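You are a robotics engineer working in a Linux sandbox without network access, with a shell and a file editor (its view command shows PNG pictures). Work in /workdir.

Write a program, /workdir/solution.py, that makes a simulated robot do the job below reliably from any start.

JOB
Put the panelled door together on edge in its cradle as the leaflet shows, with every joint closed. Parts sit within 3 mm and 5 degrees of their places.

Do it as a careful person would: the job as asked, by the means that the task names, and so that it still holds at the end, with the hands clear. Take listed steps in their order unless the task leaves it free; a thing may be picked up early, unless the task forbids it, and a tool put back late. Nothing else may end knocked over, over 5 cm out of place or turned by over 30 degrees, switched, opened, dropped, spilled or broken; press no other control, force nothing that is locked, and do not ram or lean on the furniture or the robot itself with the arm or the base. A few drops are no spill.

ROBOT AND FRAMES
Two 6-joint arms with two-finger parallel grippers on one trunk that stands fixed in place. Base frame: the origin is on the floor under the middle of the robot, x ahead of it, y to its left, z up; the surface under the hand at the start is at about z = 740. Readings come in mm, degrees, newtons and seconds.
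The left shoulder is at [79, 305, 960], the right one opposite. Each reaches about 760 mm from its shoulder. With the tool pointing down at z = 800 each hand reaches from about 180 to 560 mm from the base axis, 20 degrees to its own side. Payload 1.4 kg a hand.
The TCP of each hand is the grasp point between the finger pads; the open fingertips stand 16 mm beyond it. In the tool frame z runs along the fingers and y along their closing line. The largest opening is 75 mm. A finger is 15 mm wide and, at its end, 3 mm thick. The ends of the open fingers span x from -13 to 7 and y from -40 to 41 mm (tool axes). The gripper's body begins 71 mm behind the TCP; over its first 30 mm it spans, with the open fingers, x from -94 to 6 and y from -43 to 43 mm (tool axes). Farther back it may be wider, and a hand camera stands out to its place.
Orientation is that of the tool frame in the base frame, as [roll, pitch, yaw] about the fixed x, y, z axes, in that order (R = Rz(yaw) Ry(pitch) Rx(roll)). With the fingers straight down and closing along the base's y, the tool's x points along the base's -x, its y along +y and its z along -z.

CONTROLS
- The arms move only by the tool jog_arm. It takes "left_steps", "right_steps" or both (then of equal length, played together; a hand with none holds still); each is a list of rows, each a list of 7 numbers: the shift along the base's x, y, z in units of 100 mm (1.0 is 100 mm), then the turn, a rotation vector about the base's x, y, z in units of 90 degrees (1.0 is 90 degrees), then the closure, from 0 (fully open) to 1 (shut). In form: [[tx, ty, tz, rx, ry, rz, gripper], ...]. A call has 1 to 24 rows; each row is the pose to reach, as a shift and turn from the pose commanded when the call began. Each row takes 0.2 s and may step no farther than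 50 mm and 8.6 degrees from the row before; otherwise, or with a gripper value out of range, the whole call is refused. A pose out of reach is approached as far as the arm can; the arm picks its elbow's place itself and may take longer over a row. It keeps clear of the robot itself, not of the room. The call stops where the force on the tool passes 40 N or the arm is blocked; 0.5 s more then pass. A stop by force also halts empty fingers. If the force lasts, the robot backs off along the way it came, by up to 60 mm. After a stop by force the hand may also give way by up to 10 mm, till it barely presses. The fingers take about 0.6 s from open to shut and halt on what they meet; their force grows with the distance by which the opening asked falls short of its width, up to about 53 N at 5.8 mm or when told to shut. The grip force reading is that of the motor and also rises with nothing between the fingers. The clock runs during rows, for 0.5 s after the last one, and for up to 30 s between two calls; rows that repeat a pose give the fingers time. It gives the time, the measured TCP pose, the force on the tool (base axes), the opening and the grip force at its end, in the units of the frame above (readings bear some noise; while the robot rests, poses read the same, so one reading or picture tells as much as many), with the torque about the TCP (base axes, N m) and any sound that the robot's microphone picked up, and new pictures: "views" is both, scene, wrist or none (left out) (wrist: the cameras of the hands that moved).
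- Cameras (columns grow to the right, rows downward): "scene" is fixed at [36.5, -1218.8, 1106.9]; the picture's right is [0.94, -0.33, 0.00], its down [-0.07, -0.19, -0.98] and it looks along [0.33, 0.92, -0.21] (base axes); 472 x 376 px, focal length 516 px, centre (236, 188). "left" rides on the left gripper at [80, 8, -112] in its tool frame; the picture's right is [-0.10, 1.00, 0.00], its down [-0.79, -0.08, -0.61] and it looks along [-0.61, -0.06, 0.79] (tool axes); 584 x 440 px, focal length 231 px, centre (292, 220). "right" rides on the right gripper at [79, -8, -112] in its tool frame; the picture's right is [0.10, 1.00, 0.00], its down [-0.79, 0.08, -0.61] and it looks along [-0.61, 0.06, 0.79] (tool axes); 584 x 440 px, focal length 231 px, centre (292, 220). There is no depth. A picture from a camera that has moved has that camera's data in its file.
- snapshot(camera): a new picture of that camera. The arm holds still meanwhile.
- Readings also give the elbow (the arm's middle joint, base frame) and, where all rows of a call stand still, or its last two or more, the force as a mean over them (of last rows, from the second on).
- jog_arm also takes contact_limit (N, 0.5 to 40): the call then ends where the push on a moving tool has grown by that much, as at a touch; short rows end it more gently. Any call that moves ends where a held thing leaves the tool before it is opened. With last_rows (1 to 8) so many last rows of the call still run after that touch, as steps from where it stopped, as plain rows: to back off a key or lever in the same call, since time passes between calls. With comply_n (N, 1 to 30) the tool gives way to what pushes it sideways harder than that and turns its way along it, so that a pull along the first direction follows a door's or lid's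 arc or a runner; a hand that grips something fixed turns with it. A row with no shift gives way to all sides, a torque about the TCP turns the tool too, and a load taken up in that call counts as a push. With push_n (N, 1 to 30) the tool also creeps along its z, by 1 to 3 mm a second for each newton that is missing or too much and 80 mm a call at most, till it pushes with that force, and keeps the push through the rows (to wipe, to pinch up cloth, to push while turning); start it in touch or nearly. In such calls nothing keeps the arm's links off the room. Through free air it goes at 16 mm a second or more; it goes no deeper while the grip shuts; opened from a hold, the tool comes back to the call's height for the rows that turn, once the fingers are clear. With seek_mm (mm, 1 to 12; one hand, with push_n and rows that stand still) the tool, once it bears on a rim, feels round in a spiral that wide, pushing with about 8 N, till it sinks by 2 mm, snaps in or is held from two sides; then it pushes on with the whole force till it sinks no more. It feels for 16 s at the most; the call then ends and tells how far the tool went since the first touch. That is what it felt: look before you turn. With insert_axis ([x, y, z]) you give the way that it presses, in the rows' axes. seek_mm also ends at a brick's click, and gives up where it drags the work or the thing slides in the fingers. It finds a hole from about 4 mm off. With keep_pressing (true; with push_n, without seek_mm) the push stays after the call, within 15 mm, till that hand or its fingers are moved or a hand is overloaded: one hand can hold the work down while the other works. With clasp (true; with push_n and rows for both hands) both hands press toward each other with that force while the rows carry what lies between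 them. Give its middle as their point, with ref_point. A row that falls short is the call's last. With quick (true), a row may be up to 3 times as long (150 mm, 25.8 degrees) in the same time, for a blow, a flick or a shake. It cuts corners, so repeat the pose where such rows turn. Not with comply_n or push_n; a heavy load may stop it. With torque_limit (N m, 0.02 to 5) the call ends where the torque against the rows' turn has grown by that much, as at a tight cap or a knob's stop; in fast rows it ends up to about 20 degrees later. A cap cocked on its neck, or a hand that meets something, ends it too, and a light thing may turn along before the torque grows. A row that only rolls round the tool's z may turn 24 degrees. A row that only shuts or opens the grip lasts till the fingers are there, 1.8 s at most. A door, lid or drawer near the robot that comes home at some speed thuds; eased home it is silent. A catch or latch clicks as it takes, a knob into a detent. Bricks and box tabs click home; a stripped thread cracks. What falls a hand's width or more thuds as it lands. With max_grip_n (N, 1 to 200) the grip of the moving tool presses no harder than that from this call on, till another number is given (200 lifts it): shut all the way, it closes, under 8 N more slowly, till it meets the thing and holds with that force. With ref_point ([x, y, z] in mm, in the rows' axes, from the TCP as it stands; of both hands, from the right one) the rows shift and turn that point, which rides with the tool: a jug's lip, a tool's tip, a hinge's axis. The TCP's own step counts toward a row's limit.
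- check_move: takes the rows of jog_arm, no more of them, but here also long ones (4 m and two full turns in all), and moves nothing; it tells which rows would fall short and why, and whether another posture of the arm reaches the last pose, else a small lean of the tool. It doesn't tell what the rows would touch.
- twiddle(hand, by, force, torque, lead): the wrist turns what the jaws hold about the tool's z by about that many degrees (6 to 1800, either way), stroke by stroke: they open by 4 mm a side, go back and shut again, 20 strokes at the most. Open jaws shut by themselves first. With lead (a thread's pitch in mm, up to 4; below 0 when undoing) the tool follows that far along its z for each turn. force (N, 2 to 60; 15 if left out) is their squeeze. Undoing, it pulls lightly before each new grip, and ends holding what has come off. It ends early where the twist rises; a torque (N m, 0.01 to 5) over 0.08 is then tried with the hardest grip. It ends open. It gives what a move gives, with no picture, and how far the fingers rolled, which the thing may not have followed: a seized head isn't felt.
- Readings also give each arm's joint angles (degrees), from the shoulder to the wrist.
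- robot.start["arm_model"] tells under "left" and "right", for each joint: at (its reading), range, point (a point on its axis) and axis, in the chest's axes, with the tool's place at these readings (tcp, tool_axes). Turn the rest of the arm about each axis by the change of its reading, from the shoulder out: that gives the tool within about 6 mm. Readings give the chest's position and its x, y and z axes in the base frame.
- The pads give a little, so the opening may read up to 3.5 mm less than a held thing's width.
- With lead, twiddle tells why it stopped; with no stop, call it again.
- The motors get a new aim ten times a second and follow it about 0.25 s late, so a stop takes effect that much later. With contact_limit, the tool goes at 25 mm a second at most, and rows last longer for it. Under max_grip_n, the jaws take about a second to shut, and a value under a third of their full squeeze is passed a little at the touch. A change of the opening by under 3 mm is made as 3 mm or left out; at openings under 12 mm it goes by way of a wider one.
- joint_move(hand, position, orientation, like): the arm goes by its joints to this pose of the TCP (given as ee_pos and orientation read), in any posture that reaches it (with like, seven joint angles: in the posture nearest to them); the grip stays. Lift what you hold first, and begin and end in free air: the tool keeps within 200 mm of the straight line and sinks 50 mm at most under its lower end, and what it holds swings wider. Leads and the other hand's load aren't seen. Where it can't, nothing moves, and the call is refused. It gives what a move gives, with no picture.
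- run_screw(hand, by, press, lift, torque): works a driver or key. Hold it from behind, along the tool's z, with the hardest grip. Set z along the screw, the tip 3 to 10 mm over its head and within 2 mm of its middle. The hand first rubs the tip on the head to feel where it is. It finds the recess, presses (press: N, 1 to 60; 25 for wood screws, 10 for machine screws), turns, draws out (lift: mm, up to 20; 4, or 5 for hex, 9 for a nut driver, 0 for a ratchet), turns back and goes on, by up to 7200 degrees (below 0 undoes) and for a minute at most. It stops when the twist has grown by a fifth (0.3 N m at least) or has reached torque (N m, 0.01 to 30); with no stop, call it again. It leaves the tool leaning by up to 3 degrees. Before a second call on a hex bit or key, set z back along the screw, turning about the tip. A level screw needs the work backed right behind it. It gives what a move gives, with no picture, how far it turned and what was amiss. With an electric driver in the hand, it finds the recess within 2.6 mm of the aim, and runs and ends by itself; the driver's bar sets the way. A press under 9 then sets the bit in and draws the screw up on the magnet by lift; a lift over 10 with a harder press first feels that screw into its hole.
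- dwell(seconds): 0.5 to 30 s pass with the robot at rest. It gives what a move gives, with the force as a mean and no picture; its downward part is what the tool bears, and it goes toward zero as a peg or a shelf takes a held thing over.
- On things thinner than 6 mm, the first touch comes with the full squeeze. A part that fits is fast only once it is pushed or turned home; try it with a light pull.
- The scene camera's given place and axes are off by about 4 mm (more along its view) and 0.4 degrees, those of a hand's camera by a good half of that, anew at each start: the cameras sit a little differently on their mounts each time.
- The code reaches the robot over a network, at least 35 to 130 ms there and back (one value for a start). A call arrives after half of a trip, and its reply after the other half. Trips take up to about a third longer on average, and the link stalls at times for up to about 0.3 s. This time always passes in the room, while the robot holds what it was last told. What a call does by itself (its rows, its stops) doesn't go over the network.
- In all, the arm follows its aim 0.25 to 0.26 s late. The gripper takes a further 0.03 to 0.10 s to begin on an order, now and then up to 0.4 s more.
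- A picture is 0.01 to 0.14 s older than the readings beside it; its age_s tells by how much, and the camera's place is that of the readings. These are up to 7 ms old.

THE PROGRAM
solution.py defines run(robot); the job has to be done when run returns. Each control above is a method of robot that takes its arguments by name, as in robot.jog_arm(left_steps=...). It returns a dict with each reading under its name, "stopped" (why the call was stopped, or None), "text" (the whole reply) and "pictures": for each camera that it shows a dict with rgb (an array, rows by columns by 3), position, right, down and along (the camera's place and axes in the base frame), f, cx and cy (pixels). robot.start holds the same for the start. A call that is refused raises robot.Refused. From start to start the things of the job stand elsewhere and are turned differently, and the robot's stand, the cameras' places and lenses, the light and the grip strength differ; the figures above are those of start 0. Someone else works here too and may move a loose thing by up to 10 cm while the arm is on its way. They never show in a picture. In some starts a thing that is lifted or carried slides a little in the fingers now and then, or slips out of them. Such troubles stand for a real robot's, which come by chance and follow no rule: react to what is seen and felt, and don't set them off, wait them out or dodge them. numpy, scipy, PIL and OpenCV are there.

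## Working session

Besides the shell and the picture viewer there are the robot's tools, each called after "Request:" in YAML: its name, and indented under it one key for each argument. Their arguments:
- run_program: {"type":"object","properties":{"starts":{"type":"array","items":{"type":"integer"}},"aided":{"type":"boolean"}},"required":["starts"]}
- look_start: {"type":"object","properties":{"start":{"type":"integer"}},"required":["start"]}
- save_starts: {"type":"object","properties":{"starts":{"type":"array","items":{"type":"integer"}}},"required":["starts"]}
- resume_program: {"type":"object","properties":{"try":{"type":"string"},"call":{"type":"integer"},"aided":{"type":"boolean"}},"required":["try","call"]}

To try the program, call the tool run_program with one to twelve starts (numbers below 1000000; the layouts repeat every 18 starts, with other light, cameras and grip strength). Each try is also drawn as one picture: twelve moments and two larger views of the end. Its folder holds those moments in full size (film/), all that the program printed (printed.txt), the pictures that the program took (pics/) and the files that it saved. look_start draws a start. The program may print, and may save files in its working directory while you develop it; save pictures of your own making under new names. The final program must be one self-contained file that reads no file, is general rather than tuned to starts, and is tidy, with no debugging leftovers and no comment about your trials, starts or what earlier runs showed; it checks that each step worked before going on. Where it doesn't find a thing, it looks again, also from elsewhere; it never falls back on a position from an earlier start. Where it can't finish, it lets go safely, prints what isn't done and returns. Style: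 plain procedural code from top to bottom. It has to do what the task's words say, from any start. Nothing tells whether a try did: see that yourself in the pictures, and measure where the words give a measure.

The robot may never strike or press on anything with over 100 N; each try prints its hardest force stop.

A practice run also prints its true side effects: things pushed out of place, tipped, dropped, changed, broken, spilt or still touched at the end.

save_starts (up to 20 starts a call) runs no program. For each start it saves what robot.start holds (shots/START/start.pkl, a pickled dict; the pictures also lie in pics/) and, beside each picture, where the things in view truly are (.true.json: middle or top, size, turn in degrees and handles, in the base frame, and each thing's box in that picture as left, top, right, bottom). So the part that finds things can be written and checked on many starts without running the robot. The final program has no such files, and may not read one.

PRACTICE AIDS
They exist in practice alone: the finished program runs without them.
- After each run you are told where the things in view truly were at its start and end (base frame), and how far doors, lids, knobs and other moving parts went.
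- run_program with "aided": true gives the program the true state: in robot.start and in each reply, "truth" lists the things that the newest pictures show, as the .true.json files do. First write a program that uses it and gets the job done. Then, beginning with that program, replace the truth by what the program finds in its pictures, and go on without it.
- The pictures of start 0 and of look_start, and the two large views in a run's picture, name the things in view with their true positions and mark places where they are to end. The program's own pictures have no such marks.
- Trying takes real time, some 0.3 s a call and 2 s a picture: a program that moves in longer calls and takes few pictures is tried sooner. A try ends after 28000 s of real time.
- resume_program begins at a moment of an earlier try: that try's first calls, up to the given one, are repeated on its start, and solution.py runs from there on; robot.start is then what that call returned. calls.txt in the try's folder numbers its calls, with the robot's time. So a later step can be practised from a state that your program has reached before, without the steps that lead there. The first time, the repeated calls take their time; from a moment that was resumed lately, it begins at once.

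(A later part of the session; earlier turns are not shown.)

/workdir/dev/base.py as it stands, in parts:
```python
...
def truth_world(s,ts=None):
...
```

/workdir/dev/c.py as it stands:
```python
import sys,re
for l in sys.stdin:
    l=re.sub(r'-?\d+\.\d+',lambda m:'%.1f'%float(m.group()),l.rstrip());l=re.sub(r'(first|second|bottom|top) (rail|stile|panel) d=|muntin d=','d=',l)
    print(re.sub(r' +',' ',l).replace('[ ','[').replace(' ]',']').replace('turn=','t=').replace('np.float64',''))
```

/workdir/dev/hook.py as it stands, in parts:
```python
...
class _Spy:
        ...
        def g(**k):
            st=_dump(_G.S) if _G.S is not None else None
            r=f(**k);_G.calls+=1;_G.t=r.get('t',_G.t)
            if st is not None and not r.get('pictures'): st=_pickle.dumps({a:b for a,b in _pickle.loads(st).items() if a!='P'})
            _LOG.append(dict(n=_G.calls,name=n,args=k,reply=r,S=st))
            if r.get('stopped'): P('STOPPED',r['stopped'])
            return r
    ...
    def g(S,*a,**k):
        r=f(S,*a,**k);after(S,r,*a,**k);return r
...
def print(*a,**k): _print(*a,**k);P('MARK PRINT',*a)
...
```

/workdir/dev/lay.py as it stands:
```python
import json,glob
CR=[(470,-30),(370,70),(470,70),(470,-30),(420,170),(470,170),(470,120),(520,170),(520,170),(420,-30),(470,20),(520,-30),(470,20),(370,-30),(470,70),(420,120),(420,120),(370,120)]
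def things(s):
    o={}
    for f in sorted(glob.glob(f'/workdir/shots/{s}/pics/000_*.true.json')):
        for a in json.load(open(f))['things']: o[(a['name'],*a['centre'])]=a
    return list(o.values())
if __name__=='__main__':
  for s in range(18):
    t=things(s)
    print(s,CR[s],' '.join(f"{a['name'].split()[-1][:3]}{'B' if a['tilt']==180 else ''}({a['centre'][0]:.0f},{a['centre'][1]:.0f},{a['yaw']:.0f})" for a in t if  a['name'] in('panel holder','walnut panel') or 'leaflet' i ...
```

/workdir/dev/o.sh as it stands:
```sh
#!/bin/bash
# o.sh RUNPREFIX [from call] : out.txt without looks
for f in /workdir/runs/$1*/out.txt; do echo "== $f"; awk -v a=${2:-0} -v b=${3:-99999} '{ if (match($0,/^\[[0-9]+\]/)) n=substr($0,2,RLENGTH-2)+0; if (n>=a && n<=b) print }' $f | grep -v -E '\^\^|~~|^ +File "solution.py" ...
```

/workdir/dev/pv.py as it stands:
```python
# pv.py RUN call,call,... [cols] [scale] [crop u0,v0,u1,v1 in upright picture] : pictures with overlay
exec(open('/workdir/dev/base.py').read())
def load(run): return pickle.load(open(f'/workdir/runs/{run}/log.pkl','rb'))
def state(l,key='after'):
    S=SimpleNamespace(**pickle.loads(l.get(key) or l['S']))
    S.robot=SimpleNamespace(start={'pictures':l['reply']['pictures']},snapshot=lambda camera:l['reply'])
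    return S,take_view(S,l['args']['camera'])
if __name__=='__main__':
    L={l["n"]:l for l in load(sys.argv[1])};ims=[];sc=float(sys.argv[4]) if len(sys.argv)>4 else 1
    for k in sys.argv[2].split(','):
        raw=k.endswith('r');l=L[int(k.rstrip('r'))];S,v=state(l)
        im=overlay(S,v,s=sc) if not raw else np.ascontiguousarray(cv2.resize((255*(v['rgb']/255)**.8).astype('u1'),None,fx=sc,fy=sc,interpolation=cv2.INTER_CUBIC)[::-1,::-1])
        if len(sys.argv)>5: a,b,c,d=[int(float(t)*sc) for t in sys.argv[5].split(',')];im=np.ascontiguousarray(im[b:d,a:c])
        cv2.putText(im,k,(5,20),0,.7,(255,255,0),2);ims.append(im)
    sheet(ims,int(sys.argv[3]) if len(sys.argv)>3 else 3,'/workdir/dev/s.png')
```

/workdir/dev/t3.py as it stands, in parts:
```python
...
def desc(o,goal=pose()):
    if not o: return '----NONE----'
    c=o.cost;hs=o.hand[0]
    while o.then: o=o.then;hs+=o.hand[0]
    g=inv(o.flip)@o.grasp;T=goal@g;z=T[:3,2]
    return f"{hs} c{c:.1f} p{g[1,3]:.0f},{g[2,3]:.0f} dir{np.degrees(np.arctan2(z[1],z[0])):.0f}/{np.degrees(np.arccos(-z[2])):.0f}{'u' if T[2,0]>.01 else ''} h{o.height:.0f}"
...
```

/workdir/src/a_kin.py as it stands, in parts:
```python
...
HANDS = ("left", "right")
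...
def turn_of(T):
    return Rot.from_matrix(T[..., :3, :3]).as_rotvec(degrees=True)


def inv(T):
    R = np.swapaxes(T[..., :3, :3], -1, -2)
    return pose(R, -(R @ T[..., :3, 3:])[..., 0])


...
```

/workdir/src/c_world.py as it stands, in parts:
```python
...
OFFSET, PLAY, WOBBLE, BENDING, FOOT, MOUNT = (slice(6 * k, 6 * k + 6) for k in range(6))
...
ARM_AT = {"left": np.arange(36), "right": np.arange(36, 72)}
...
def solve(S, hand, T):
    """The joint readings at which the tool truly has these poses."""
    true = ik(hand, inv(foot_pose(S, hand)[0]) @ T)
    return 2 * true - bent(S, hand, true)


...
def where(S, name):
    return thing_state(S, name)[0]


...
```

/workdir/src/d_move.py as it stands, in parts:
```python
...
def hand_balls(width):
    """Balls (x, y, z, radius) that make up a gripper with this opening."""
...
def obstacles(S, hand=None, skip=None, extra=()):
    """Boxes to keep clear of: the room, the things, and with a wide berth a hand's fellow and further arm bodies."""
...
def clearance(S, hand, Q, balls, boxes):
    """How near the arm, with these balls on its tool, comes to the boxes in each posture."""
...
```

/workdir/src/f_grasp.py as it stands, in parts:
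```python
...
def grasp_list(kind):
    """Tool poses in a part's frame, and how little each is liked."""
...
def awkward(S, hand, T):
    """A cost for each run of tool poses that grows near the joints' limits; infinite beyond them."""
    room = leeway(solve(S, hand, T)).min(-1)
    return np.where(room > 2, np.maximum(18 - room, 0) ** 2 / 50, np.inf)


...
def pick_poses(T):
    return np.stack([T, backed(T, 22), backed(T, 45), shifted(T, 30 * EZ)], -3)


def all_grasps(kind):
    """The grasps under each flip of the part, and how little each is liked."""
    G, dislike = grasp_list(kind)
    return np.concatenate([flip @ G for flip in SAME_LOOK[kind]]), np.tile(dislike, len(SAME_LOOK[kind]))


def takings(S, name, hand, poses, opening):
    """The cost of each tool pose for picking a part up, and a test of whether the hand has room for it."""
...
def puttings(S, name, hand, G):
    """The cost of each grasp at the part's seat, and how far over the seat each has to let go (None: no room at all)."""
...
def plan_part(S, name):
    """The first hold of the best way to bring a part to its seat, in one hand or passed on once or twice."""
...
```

View /workdir/dev/s.png

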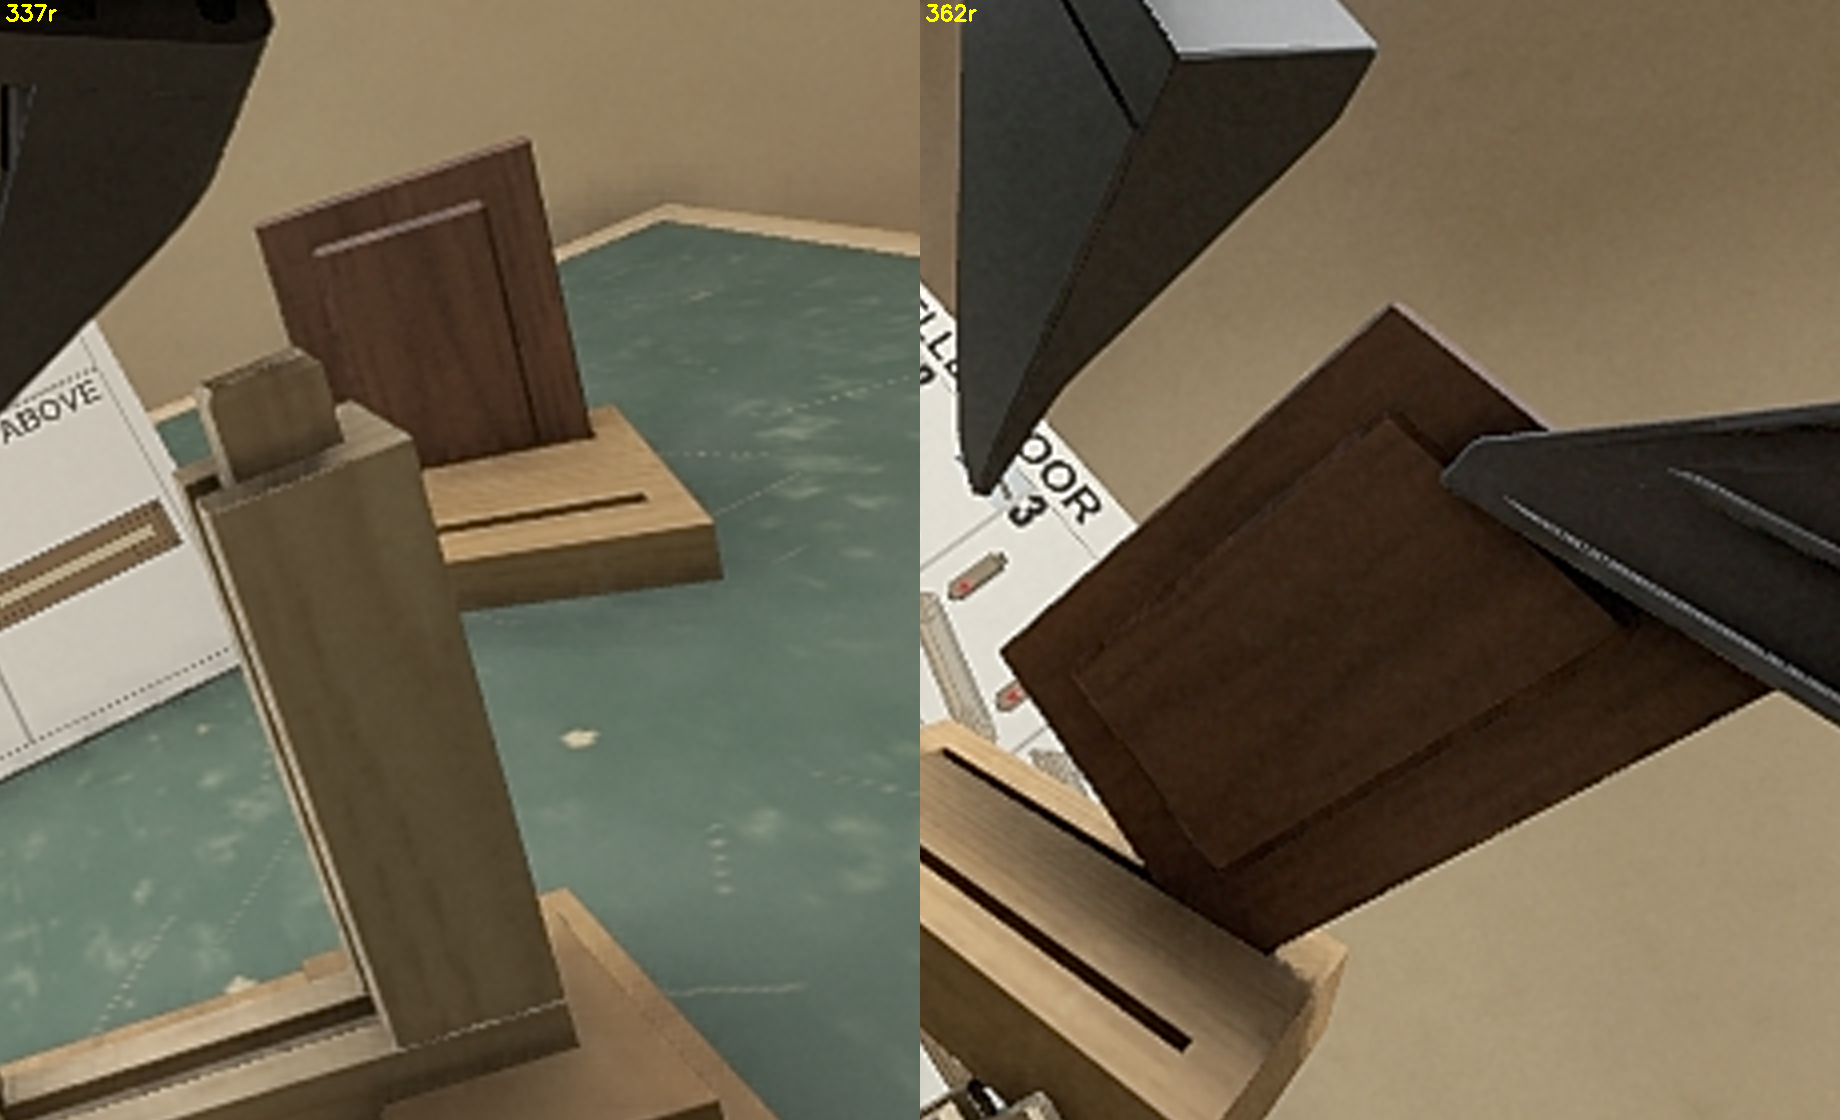

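```bash
cd /workdir; LOOK=1 dev/o.sh 030_start50 442 517 | grep -v 'press \[-0' | python3 dev/c.py | cut -c1-150 | awk 'NR<16 || !/look/'; python3 dev/pv.py 030_start50 448,449,449r,168r 2 1.5
```

```text
== /workdir/runs/030_start50/out.txt
[442] look left cradle:147/0.8 topile:73/1.1 botile:41/0.6 firail:123/0.6 LOST first panel
[442] MARK fetched top stile t=782.4 cpu=78 real=509 checks=214
[444] look left cradle:29/0.9 topile:74/0.9 LOST holder
[447] look right topile:234/0.7 firnel:70/0.3 secnel:82/0.3 firail:52/0.5 muntin:46/0.5 secail:87/0.6
[448] poke [0. 0. 0. 0. 0. 0.] d=1.5 -0.2 17.9 t=-0.0 -0.8 -0.1 F=7 -2 6 w=19.8
[449] look left cradle:34/0.8 topile:73/0.9
[450] look right topile:107/0.7 firnel:70/0.4 secnel:85/0.3 firail:49/0.5 muntin:47/0.7 secail:86/0.6
[450] watch d=0.8 -1.7 18.2 t=-0.1 -0.9 -0.2 F=7 -2 6 w=19.8
[452] look left cradle:33/0.8 topile:73/0.8
[453] look right topile:107/0.6 firnel:71/0.3 secnel:82/0.3 muntin:45/0.7 secail:85/0.6 LOST first rail
[453] watch d=-0.9 -1.3 18.2 t=-0.0 -0.3 -0.4 F=-5 -1 6 w=19.8
[454] poke [-1.5 0.2 -0. 0. 0.8 0.1] d=1.0 0.7 17.8 t=-0.2 -0.2 0.0 F=6 -2 6 w=19.8
[455] look left cradle:33/0.9 topile:73/0.8
[456] look right topile:107/0.7 firnel:71/0.3 secnel:83/0.3 muntin:48/0.7 secail:84/0.5 LOST first rail
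[456] watch d=0.3 0.6 18.2 t=-0.1 -0.0 0.2 F=6 -2 6 w=19.8
[459] watch d=1.8 0.4 18.1 t=-0.0 -0.7 0.1 F=2 0 4 w=19.8
[460] poke [-2.4 -0.5 -0. 0.2 1. 0.1] d=0.4 -0.4 18.5 t=-0.1 0.1 0.1 F=6 -3 5 w=19.8
[462] watch d=-0.8 -1.7 18.4 t=-0.2 0.3 0.0 F=6 -3 5 w=19.8
[465] watch d=6.2 -0.8 18.2 t=-0.0 -1.6 -0.0 F=2 -2 5 w=19.8
[466] poke [-2.6 -0.4 -0. 0.2 1. 0.1] d=-0.4 -0.4 17.9 t=-0.0 -0.0 -0.1 F=7 -2 5 w=19.8
[468] watch d=-1.1 -0.5 18.2 t=-0.2 0.1 -0.0 F=7 -2 5 w=19.8
[471] watch d=5.9 -0.4 18.0 t=-0.2 -1.4 0.1 F=5 -2 9 w=19.8
[472] poke [-2.5 -0. -0. 0.3 1. 0.1] d=0.1 0.1 17.7 t=-0.1 -0.1 0.1 F=6 -2 4 w=19.8
[474] watch d=-0.7 -0.3 18.1 t=-0.1 0.1 0.1 F=6 -2 4 w=19.8
[477] watch d=3.7 0.0 18.4 t=-0.1 -0.9 0.0 F=2 -1 5 w=19.8
[478] poke [-2.5 -0.1 -0. 0.3 1. 0.1] d=0.3 0.1 18.4 t=-0.0 0.2 0.3 F=6 -3 5 w=19.8
[480] watch d=-0.5 -0.9 18.4 t=-0.1 0.4 0.4 F=6 -3 5 w=19.8
[483] watch d=2.3 0.1 17.7 t=-0.1 -0.7 0.1 F=3 -1 6 w=19.8
[484] poke [-2.7 -0.2 -0. 0.3 0.9 -0.1] d=0.4 -1.0 17.5 t=-0.3 -0.0 -0.0 F=7 -3 4 w=19.8
[486] watch d=-0.7 -1.9 17.6 t=-0.3 0.3 -0.2 F=7 -3 4 w=19.8
[489] watch d=3.3 -1.6 17.5 t=-0.6 -0.9 -0.0 F=3 -1 6 w=19.8
[490] press [0. 0. 0.] d=2.0 -0.6 26.4 t=-0.4 -0.8 -0.1 F=-8 2 -4 w=19.8
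[490] watch d=2.0 -0.6 26.4 t=-0.4 -0.8 -0.1 F=-8 2 -4 w=19.8
[491] poke [0. 0. 0. 0. 0. 0.] d=1.3 -0.4 16.0 t=-0.3 -0.5 -0.0 F=6 -3 4 w=19.8
[493] watch d=1.0 -0.2 16.6 t=-0.2 -0.5 -0.1 F=6 -3 4 w=19.8
[496] watch d=1.8 -0.2 16.3 t=-0.0 -0.5 0.1 F=-4 0 2 w=19.8
[497] poke [-1.3 0.4 -0. 0.3 0.5 0.] d=1.7 -0.3 16.2 t=-0.1 -0.3 0.1 F=7 -2 4 w=19.8
[499] watch d=1.3 -0.6 14.5 t=-0.1 -0.3 0.1 F=7 -2 4 w=19.8
[500] press [0. 0. -4.] d=-0.5 -0.0 -0.4 t=0.0 0.3 0.1 F=5 -3 5 w=19.8
[501] press [-0. -0. -12.] d=0.1 -0.3 -1.8 t=0.0 -0.0 0.0 F=3 -2 12 w=19.8
[502] press [0. 0. -2.] d=-0.9 1.1 -0.4 t=0.3 0.0 -0.2 F=-6 0 -3 w=19.8
[504] watch d=-1.7 0.4 1.5 t=0.4 0.7 -0.2 F=-6 0 -3 w=19.8
[505] press [-0. -0. -18.] d=-1.9 -0.4 -2.0 t=-0.1 0.2 0.1 F=2 -3 18 w=19.8
[506] press [0. 0. -2.] d=0.2 -0.6 -0.5 t=0.1 0.2 0.1 F=-7 1 -1 w=19.8
[508] watch d=-0.3 -1.5 0.4 t=0.2 0.6 0.0 F=-7 1 -1 w=19.8
[517] MARK checked 5 0.6/1.0 t=893.5 cpu=90 real=627 checks=245Traceback (most recent call last):
  File "/workdir/dev/pv.py", line 11, in <module>
    raw=k.endswith('r');l=L[int(k.rstrip('r'))];S,v=state(l)
                                                    ~~~~~^^^
  File "/workdir/dev/pv.py", line 7, in state
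    return S,take_view(S,l['args']['camera'])
                         ~~~~~~~~~^^^^^^^^^^
KeyError: 'camera'
```

View /workdir/dev/s.png

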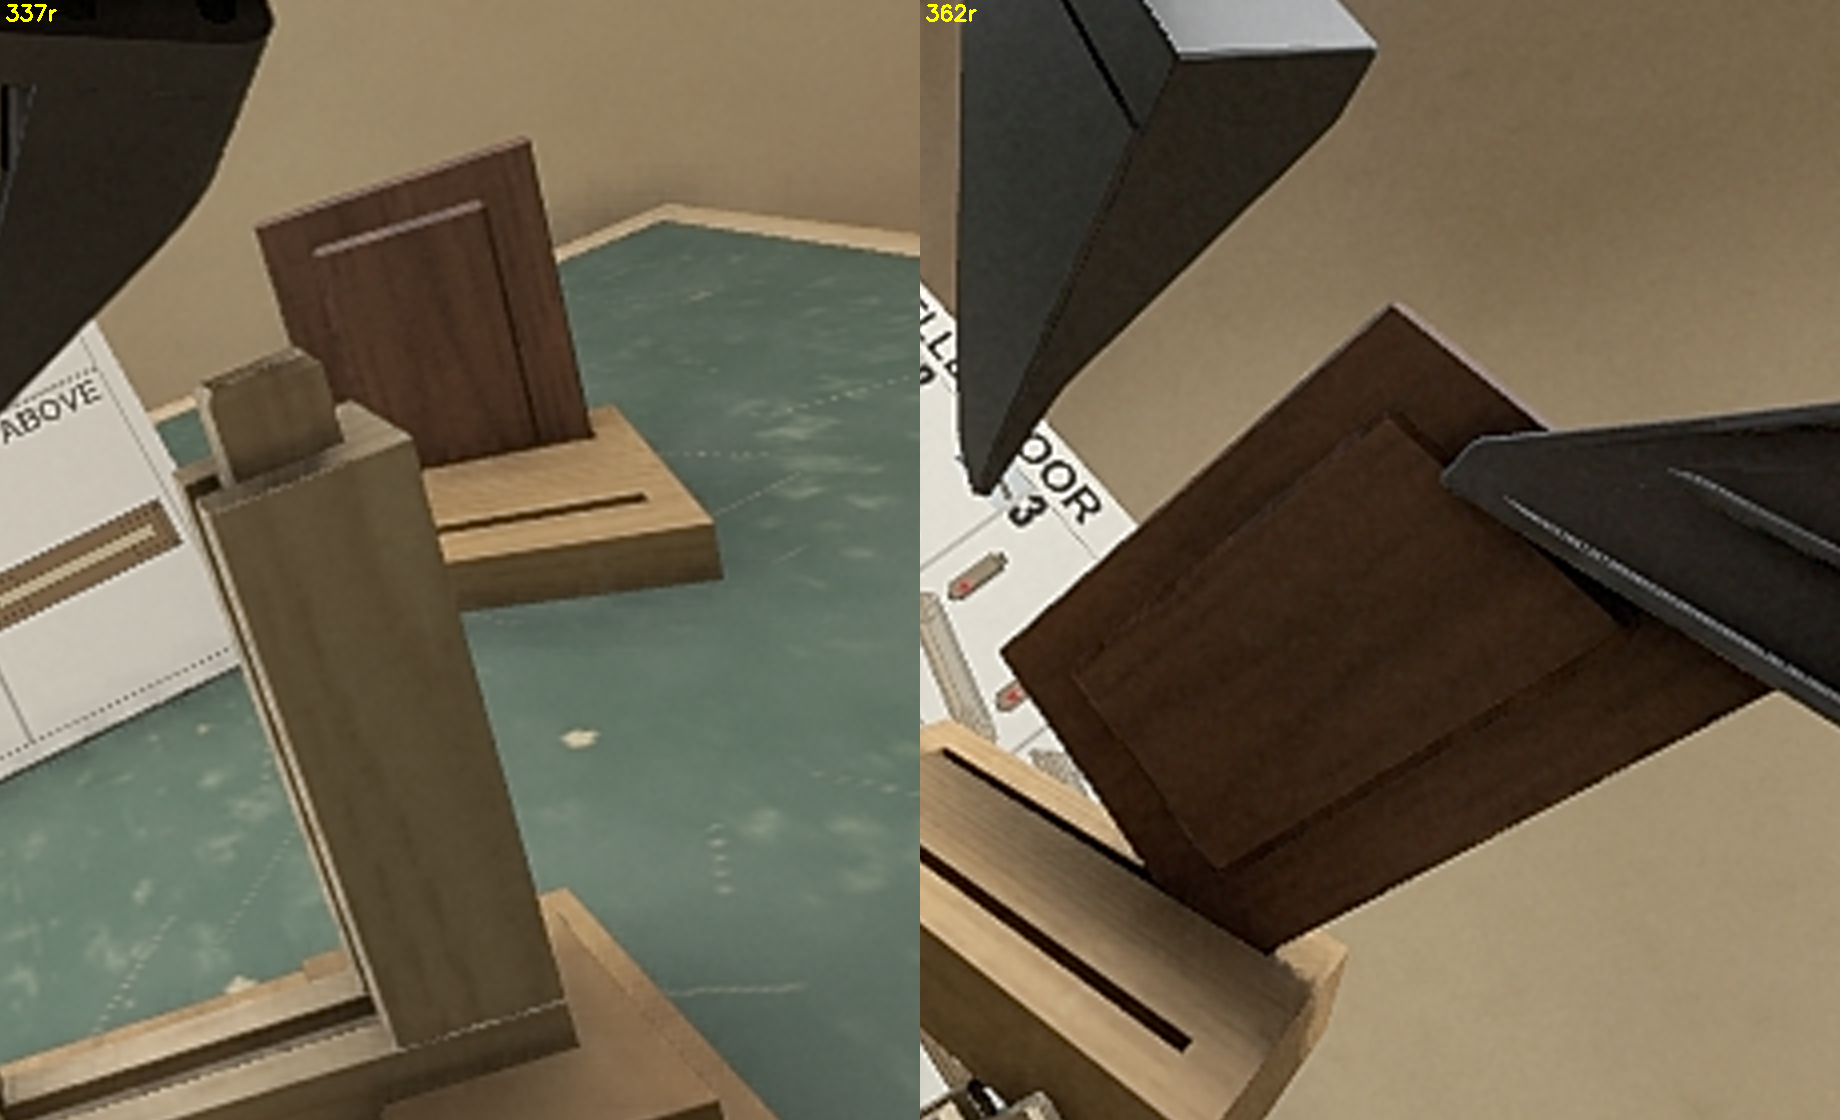

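```bash
cd /workdir; python3 dev/pv.py 030_start50 449,450,168r,329r 2 1.5
```

```text
(no output)
```

View /workdir/dev/s.png

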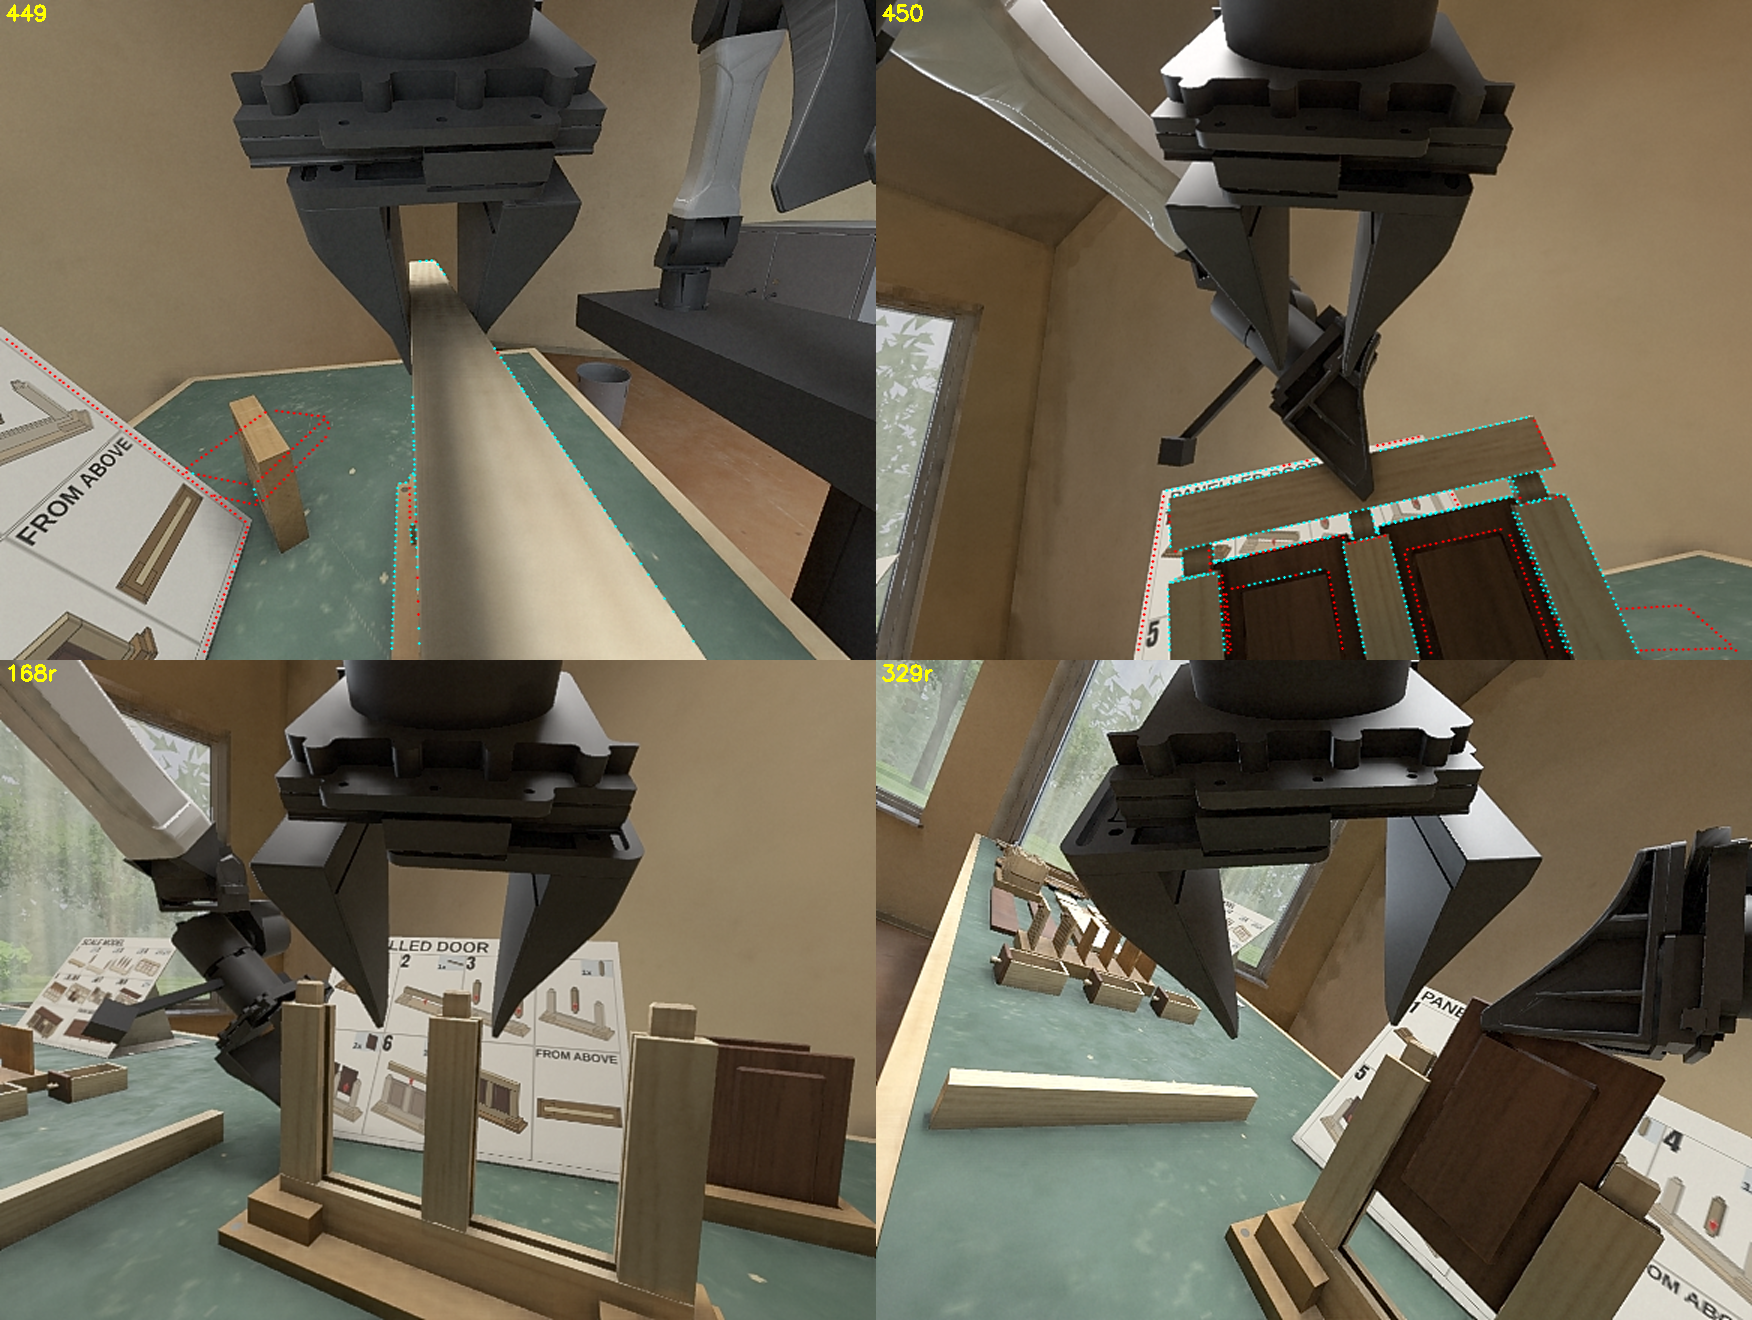

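```bash
cd /workdir; grep -E 'MARK|plan|STOP|TRACE|CHECK' runs/030_start36/out.txt | cut -c1-130 | sed -n 14,50p; cat dev/t3.py
```

```text
[213] MARK checked 4 -0.6/-0.6 t=377.4 cpu=24 real=217 checks=118
[216] plan first panel r c3.4 p20,52 dir91/60 h24
[226] MARK fetched first panel t=405.0 cpu=25 real=228 checks=126
[332] MARK PRINT Trying again: the first panel doesn't go in.
[332] TRACE put_in:1629 < run:1706
[340] plan first panel r c4.6 p16,52 dir92/63 h48
[340] MARK fetched first panel t=591.1 cpu=48 real=377 checks=169
[452] MARK PRINT Trying again: the first panel doesn't go in.
[452] TRACE put_in:1629 < run:1706
[460] plan first panel rl c5.7 p-0,52 dir-89/55 h12
[460] MARK fetched first panel t=783.0 cpu=73 real=540 checks=214
[474] MARK handed t=819.6 cpu=76 real=559 checks=222
[474] MARK PRINT Trying again: the left hand can't reach there.
[474] TRACE travel:766 < bring:1495 < put_in:1622 < run:1706
[481] plan first panel lr c10.1 p30,66 dir91/70 h24
[481] MARK fetched first panel t=826.0 cpu=78 real=564 checks=226
[489] MARK PRINT Trying again: the right hand didn't get the first panel.
[489] TRACE hand_over:1444 < run:1704
[497] plan first panel lr c9.9 p30,66 dir91/70 h24
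[497] MARK fetched first panel t=854.3 cpu=80 real=581 checks=236
[511] MARK handed t=882.3 cpu=81 real=595 checks=244
[539] MARK checked 5 0.6/0.6 t=926.9 cpu=87 real=631 checks=256
[541] plan second panel r c2.9 p10,52 dir91/60 h24
[553] MARK fetched second panel t=955.2 cpu=88 real=642 checks=265
[665] MARK PRINT Trying again: the second panel doesn't go in.
[665] TRACE put_in:1629 < run:1706
[674] plan second panel r c3.8 p5,50 dir92/62 h24
[674] MARK fetched second panel t=1153.2 cpu=114 real=806 checks=311
[802] MARK PRINT Trying again: the second panel doesn't go in.
[802] TRACE put_in:1629 < run:1706
[811] plan second panel r c5.4 p5,49 dir92/71 h36
[811] MARK fetched second panel t=1369.9 cpu=139 real=974 checks=363
[924] MARK PRINT Trying again: the second panel doesn't go in.
[924] TRACE put_in:1629 < run:1706
[933] plan second panel r c9.7 p6,47 dir92/83 h48
[933] MARK fetched second panel t=1571.8 cpu=167 real=1123 checks=410
[1043] MARK PRINT Trying again: the second panel doesn't go in.
exec(open('/workdir/dev/base.py').read())
def world(s):
    st=pickle.load(open(f'/workdir/shots/{s}/start.pkl','rb'));W=truth_world(s)
    S=new_state(SimpleNamespace(start=st));take_readings(S,st)
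    for n,T in W.items(): define(S,n,T,(.5,.5,.2,.2,.2,.4))
    A=apply(W['bottom stile'],[(0,140,0),(0,-140,0)])
    x=max(CR[s][0]+280,*[p[0]+40 for p in A if abs(p[1]-CR[s][1]-40)<230],0)
    define(S,'leaflet',pose(rot(30*EY),(x,CR[s][1]+60,740)),(1,1,.2,.2,.2,.4))
    S.left_end=max(corners(S,n)[:,1].max() for n in STILES)+80
    return S
def desc(o,goal=pose()):
    if not o: return '----NONE----'
    c=o.cost;hs=o.hand[0]
    while o.then: o=o.then;hs+=o.hand[0]
    g=inv(o.flip)@o.grasp;T=goal@g;z=T[:3,2]
    return f"{hs} c{c:.1f} p{g[1,3]:.0f},{g[2,3]:.0f} dir{np.degrees(np.arctan2(z[1],z[0])):.0f}/{np.degrees(np.arccos(-z[2])):.0f}{'u' if T[2,0]>.01 else ''} h{o.height:.0f}"
if __name__=='__main__':
  for s in map(int,sys.argv[1].split(',')) if len(sys.argv)>1 else range(18):
    S=world(s);o=[];t=time.time()
    for n in SEATS:
        o.append(desc(plan_part(S,n),seat(S,n)));define(S,n,seat(S,n),.1)
    print(s,CR[s],f'{time.time()-t:.0f}s',' | '.join(o),flush=True)
```

```bash
cd /workdir; cat > dev/t34.py <<'E'
exec(open('/workdir/dev/base.py').read())
S=SimpleNamespace(**pickle.load(open('/workdir/runs/030_start49/state_63.pkl','rb')))
W=truth_world(49)
for n in S.things: print(n,where(S,n)[:3,3],turn_of(where(S,n)), W[n][:3,3] if n in W else '')
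print(S.left_end,S.done,S.missing)
for h in HANDS: print(h,S.x[ARM_AT[h]][OFFSET],S.x[ARM_AT[h]][FOOT])
name='first rail';G,dis=grasp_list('rail');A,_=all_grasps('rail')
for h in HANDS:
    c,hh=puttings(S,name,h,G);ks=np.flatnonzero(np.isfinite(c));print(h,'put finite',len(ks),'with room',sum(hh(k) is not None for k in ks))
    c,r=takings(S,name,h,where(S,name)@A,54);ks=np.flatnonzero(np.isfinite(c));print(h,'take finite',len(ks),'with room',sum(r(k) for k in ks))
E
python3 dev/t34.py
```

```text
Traceback (most recent call last):
  File "/workdir/dev/t34.py", line 2, in <module>
    S=SimpleNamespace(**pickle.load(open('/workdir/runs/030_start49/state_63.pkl','rb')))
                                    ~~~~^^^^^^^^^^^^^^^^^^^^^^^^^^^^^^^^^^^^^^^^^^^^^^^
FileNotFoundError: [Errno 2] No such file or directory: '/workdir/runs/030_start49/state_63.pkl'
```

```bash
cd /workdir; ls runs/030_start49/*.pkl; f=$(ls runs/030_start49/state_* | sort -t_ -k3 -n | sed -n 3p); echo $f; sed -i "s#runs/030_start49/state_63.pkl#$f#" dev/t34.py; python3 dev/t34.py; LOOK=1 dev/o.sh 030_start36 511 539 | python3 dev/c.py | cut -c1-150 | tail -24; python3 dev/pv.py 030_start36 518,521,530,539 4 0.8
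```

```text
runs/030_start49/log.pkl
runs/030_start49/state_127.pkl
runs/030_start49/state_28.pkl
runs/030_start49/state_38.pkl
runs/030_start49/state_61.pkl
runs/030_start49/state_61.pkl
bottom stile [367.97 -33.76 769.97] [ 0.1  -0.16 -0.78] [306. 219. 758.]
leaflet [571.88  29.3  740.06] [ 1.35 29.97 -5.56] 
cradle [367.96 -33.83 740.06] [ 0.05 -0.01 -0.89] [370. -30. 740.]
top stile [358.06 336.21 757.91] [ 0.07 -0.04 86.18] [354. 339. 758.]
first rail [ 260.82 -248.87  749.97] [ 8.26 89.83 -8.28] [ 267. -245.  750.]
holder [ 444.03 -317.01  739.86] [ 0.04 -0.05 12.77] [ 450.5 -311.   740. ]
first panel [ 419.36 -323.53  822.96] [ 0.26 -0.34 13.51] [ 425. -317.  823.]
second panel [ 470.18 -311.8   822.91] [-0.18  0.02 13.55] [ 476. -305.  823.]
muntin [ 267.31 -332.77  750.03] [127.06  -0.45 126.99] [ 275. -330.  750.]
second rail [ 248.82 -445.7   750.  ] [-8.68 89.67  8.56] [ 258. -442.  750.]
438.2328709511186 ['bottom stile'] set()
left [ 1.32 -0.99  0.45 -0.94  1.69  0.81] [-0.17 -0.79  0.01  0.23 -0.19 -0.  ]
right [-0.79  1.26  0.2   1.    0.21 -1.05] [-0.05  0.87  0.23  0.03 -1.6  -0.  ]
left put finite 58 with room 43
left take finite 0 with room 0
right put finite 65 with room 47
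right take finite 34 with room 1
[519] look left cradle:93/0.5 topile:77/0.8 firnel:188/0.3 firail:147/0.4 LOST bottom stile,muntin
[519] watch d=6.6 5.0 146.1 t=1.0 -1.5 -0.3 F=6 3 6 w=5.3
[520] poke [-6.4 -4.1 -0. -0.8 1.5 0.1] d=-10.8 -4.9 128.0 t=-1.5 3.0 -0.0 F=7 3 2 w=5.3
[521] look right topile:1/1.1 firnel:108/0.8 firail:11/0.8
[522] look left cradle:94/0.6 botile:86/0.6 topile:75/0.8 firnel:202/0.3 firail:128/0.6 LOST muntin
[522] watch d=-11.8 -5.0 127.5 t=-1.7 3.1 0.2 F=7 3 2 w=5.3
[523] press [0. 0. -0.5] d=-6.9 -3.7 96.9 t=-1.4 2.5 -0.4 F=7 3 0 w=5.3
[524] look right topile:31/0.8 firnel:107/0.7 LOST first rail
[525] look left cradle:94/0.7 topile:75/0.8 firnel:199/0.3 firail:113/0.5 LOST bottom stile,muntin
[525] watch d=-7.8 -4.0 96.3 t=-1.4 2.6 -0.3 F=7 3 0 w=5.3
[526] press [0. 0. -0.5] d=-7.7 -4.9 73.0 t=-1.4 2.2 -0.4 F=5 3 0 w=5.3
[527] look right topile:49/0.5 firnel:84/0.8 muntin:2/0.0 LOST first rail
[528] look left cradle:92/0.8 botile:86/0.4 topile:75/0.8 firnel:206/0.4 firail:100/0.5 LOST muntin
[528] watch d=-8.7 -5.6 72.4 t=-1.4 2.3 -0.4 F=5 3 0 w=5.3
[529] press [0. 0. -0.5] d=-7.9 -4.5 50.8 t=-1.0 1.7 -0.4 F=-1 0 2 w=5.3
[530] look right firnel:21/0.7 LOST top stile,muntin
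[531] look left cradle:93/0.8 topile:75/0.8 firnel:177/0.3 firail:87/0.3 LOST bottom stile,muntin
[531] watch d=-8.6 -5.0 50.9 t=-1.0 1.8 -0.3 F=-1 0 2 w=5.3
[532] press [0. 0. -0.5] d=-9.5 -5.4 15.1 t=-1.0 1.9 -0.3 F=0 0 2 w=5.3
[533] look right LOST top stile,muntin
[534] look left cradle:93/0.8 topile:75/0.8 firail:68/0.3 LOST bottom stile,first panel,muntin
[534] watch d=-9.8 -5.5 15.0 t=-0.9 1.9 -0.3 F=0 0 2 w=5.3
[539] look right cradle:185/0.8 botile:151/0.6 topile:38/0.7 holder:53/0.7 firnel:105/0.3 secnel:102/0.4 firail:87/0.7 secail:142/0.7 muntin:121/0.5
[539] MARK checked 5 0.6/0.6 t=926.9 cpu=87 real=631 checks=256
```

View /workdir/dev/s.png

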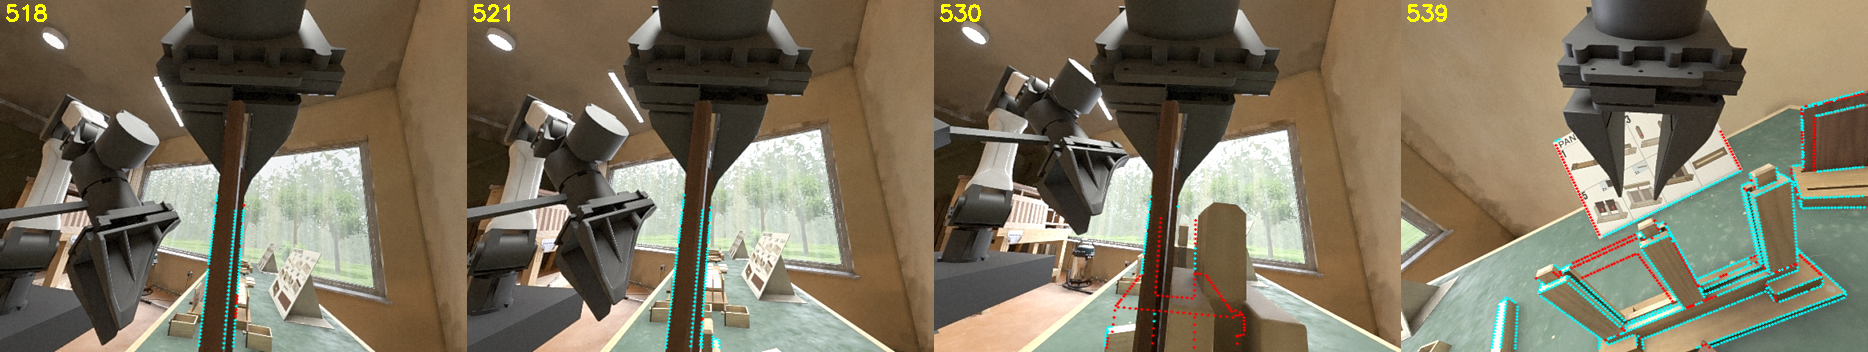

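```bash
cd /workdir; cat >> dev/t34.py <<'E'
exec(open('/workdir/dev/t3.py').read().split('def desc')[1].split('if __name__')[0].join(['def desc','']))
print(desc(plan_part(S,name)),desc(plan_part(S,'second rail')))
h='right';poses=where(S,name)@A;boxes=obstacles(S)
aw=awkward(S,h,pick_poses(poses));print('reach',np.isfinite(aw).sum())
c,r=takings(S,name,h,poses,54)
for k in np.flatnonzero(np.isfinite(c)):
    T=poses[k];Q=solve(S,h,pick_poses(T)[:3])
    allc=[[clearance(S,h,Q,hand_balls(54),(boxes[0][j:j+1],boxes[1][j:j+1])).min() for j in range(len(boxes[0]))]]
    j=np.argmin(allc)
    print(k,T[:3,3].round(),'z',T[:3,2].round(2),'x',T[:3,0].round(2),clearance(S,h,Q,hand_balls(54),boxes).round(1),j,inv(boxes[0][j])[:3,3].round())
E
python3 dev/t34.py | tail -38
```

```text
right put finite 65 with room 47
right take finite 34 with room 1
----NONE---- rl c6.6 p-0,39 dir180/55 h0
reach 88
10 [ 217. -241.  762.] z [-0.57  0.1  -0.82] x [-0.8   0.15  0.58] [-31.6 -33.4 -32.8] 20 [ 419. -324.  823.]
18 [ 217. -241.  762.] z [-0.49  0.09 -0.87] x [-0.85  0.16  0.5 ] [-27.  -31.9 -31.2] 20 [ 419. -324.  823.]
19 [ 230. -243.  762.] z [-0.49  0.09 -0.87] x [-0.85  0.16  0.5 ] [-32.7 -30.3 -32.2] 20 [ 419. -324.  823.]
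26 [ 217. -241.  762.] z [-0.42  0.08 -0.91] x [-0.89  0.17  0.42] [-20.7 -26.4 -29.3] 20 [ 419. -324.  823.]
27 [ 230. -243.  762.] z [-0.42  0.08 -0.91] x [-0.89  0.17  0.42] [-28.7 -31.6 -28.2] 20 [ 419. -324.  823.]
28 [ 244. -246.  762.] z [-0.42  0.08 -0.91] x [-0.89  0.17  0.42] [-31.4 -28.9 -28.8] 20 [ 419. -324.  823.]
34 [ 217. -241.  762.] z [-0.34  0.06 -0.94] x [-0.92  0.17  0.34] [-12.2 -18.3 -14.5] 20 [ 419. -324.  823.]
35 [ 230. -243.  762.] z [-0.34  0.06 -0.94] x [-0.92  0.17  0.34] [-22.8 -26.6 -19. ] 20 [ 419. -324.  823.]
36 [ 244. -246.  762.] z [-0.34  0.06 -0.94] x [-0.92  0.17  0.34] [-29.7 -30.6 -18.1] 20 [ 419. -324.  823.]
37 [ 258. -248.  762.] z [-0.34  0.06 -0.94] x [-0.92  0.17  0.34] [-29.3 -25.  -19.4] 20 [ 419. -324.  823.]
42 [ 217. -241.  761.] z [-0.26  0.05 -0.97] x [-0.95  0.18  0.26] [-1.9 -4.2  3.8] 20 [ 419. -324.  823.]
43 [ 230. -243.  761.] z [-0.26  0.05 -0.97] x [-0.95  0.18  0.26] [-14.2 -14.8  -2.8] 20 [ 419. -324.  823.]
44 [ 244. -246.  761.] z [-0.26  0.05 -0.97] x [-0.95  0.18  0.26] [-23.8 -21.7  -6.4] 20 [ 419. -324.  823.]
45 [ 258. -248.  761.] z [-0.26  0.05 -0.97] x [-0.95  0.18  0.26] [-29.8 -24.5  -6. ] 20 [ 419. -324.  823.]
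46 [ 272. -251.  761.] z [-0.26  0.05 -0.97] x [-0.95  0.18  0.26] [-27.3 -19.6  -6.7] 20 [ 419. -324.  823.]
50 [ 217. -241.  761.] z [-0.17  0.03 -0.98] x [-0.97  0.18  0.18] [ 3.  10.8 23.5] 0 [600.  -0. 670.]
51 [ 230. -243.  761.] z [-0.17  0.03 -0.98] x [-0.97  0.18  0.18] [-2.7  1.9 15. ] 20 [ 419. -324.  823.]
52 [ 244. -246.  761.] z [-0.17  0.03 -0.98] x [-0.97  0.18  0.18] [-14.6  -7.2   9.1] 20 [ 419. -324.  823.]
53 [ 258. -248.  761.] z [-0.17  0.03 -0.98] x [-0.97  0.18  0.18] [-23.4 -12.8   5.9] 20 [ 419. -324.  823.]
54 [ 272. -251.  761.] z [-0.17  0.03 -0.98] x [-0.97  0.18  0.18] [-28.5 -14.9   5.6] 20 [ 419. -324.  823.]
55 [ 285. -253.  761.] z [-0.17  0.03 -0.98] x [-0.97  0.18  0.18] [-25.  -11.3   6. ] 20 [ 419. -324.  823.]
60 [ 244. -246.  760.] z [-0.09  0.02 -1.  ] x [-0.98  0.18  0.09] [-0.5  9.7 25.9] 20 [ 419. -324.  823.]
61 [ 258. -248.  760.] z [-0.09  0.02 -1.  ] x [-0.98  0.18  0.09] [-11.3   1.6  20.3] 20 [ 419. -324.  823.]
62 [ 272. -251.  760.] z [-0.09  0.02 -1.  ] x [-0.98  0.18  0.09] [-18.9  -3.2  17.1] 20 [ 419. -324.  823.]
63 [ 285. -253.  760.] z [-0.09  0.02 -1.  ] x [-0.98  0.18  0.09] [-22.8  -5.2  15.8] 20 [ 419. -324.  823.]
64 [ 299. -256.  760.] z [-0.09  0.02 -1.  ] x [-0.98  0.18  0.09] [-19.6  -2.6   1.8] 20 [ 419. -324.  823.]
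70 [ 272. -251.  759.] z [-0. -0. -1.] x [-0.98  0.18  0.  ] [-6.  10.3 30. ] 20 [ 419. -324.  823.]
71 [ 285. -253.  759.] z [-0. -0. -1.] x [-0.98  0.18  0.  ] [-12.5   5.8  26. ] 20 [ 419. -324.  823.]
72 [ 299. -256.  759.] z [-0. -0. -1.] x [-0.98  0.18  0.  ] [-15.7   3.7  12. ] 20 [ 419. -324.  823.]
79 [ 285. -253.  758.] z [ 0.08 -0.02 -1.  ] x [-0.98  0.18 -0.09] [-0.1 10.3 28.5] 20 [ 419. -324.  823.]
80 [ 299. -256.  758.] z [ 0.08 -0.02 -1.  ] x [-0.98  0.18 -0.09] [-5.9 10.3 22.8] 20 [ 419. -324.  823.]
81 [ 313. -259.  758.] z [ 0.08 -0.02 -1.  ] x [-0.98  0.18 -0.09] [-8.8  6.9  8.8] 20 [ 419. -324.  823.]
88 [ 299. -256.  757.] z [ 0.17 -0.03 -0.99] x [-0.97  0.18 -0.17] [ 0.1  9.6 26.7] 0 [600.  -0. 670.]
89 [ 313. -259.  757.] z [ 0.17 -0.03 -0.99] x [-0.97  0.18 -0.17] [-0.   9.6 20.2] 20 [ 419. -324.  823.]
```

```bash
cd /workdir; cat > dev/t35.py <<'E'
exec(open('/workdir/dev/t3.py').read().split('if __name__')[0])
S=SimpleNamespace(**pickle.load(open('/workdir/runs/030_start49/state_61.pkl','rb')))
_p=passes;_c=cheapest
def passes(S,name,gives,gets,count):
    r=_p(S,name,gives,gets,count);print('passes',len(gives),len(gets),len(r),[g.grasp[:3,3].round() for g in gives[:2]]);return r
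def cheapest(cost,test,count):
    r=_c(cost,test,count);print('  cheapest',cost.shape,np.isfinite(cost).sum(),len(r));return r
print(desc(plan_part(S,'first rail')))
E
python3 dev/t35.py
```

```text
  cheapest (180,) 58 43
  cheapest (360,) 0 0
  cheapest (2, 180) 0 0
  cheapest (180,) 65 47
  cheapest (360,) 34 1
  cheapest (2, 180) 25 0
passes 0 94 0 []
  cheapest (1, 86) 2 0
passes 1 86 0 [array([-11.,   0., -45.])]
passes 48 0 0 [array([-11.,  -0.,  31.]), array([7., 0., 3.])]
passes 48 0 0 [array([-11.,   0.,  25.]), array([ 11.,   0., -11.])]
passes 48 0 0 [array([-12.,   0.,  53.]), array([-12.,  -0., -25.])]
passes 48 0 0 [array([-12.,   0.,  11.]), array([12., -0., 53.])]
passes 48 0 0 [array([12.,  0.,  3.]), array([-12.,  -0., -53.])]
passes 0 0 0 []
  cheapest (48, 94) 45 12
passes 48 94 12 [array([-11.,  -0.,  31.]), array([7., 0., 3.])]
  cheapest (48, 94) 43 12
passes 48 94 12 [array([-11.,   0.,  25.]), array([ 11.,   0., -11.])]
  cheapest (48, 94) 44 12
passes 48 94 12 [array([-12.,   0.,  53.]), array([-12.,  -0., -25.])]
  cheapest (48, 94) 44 12
passes 48 94 12 [array([-12.,   0.,  11.]), array([12., -0., 53.])]
  cheapest (48, 94) 44 12
passes 48 94 12 [array([12.,  0.,  3.]), array([-12.,  -0., -53.])]
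  cheapest (1, 60) 9 0
passes 1 60 0 [array([-11.,   0., -45.])]
----NONE----
```

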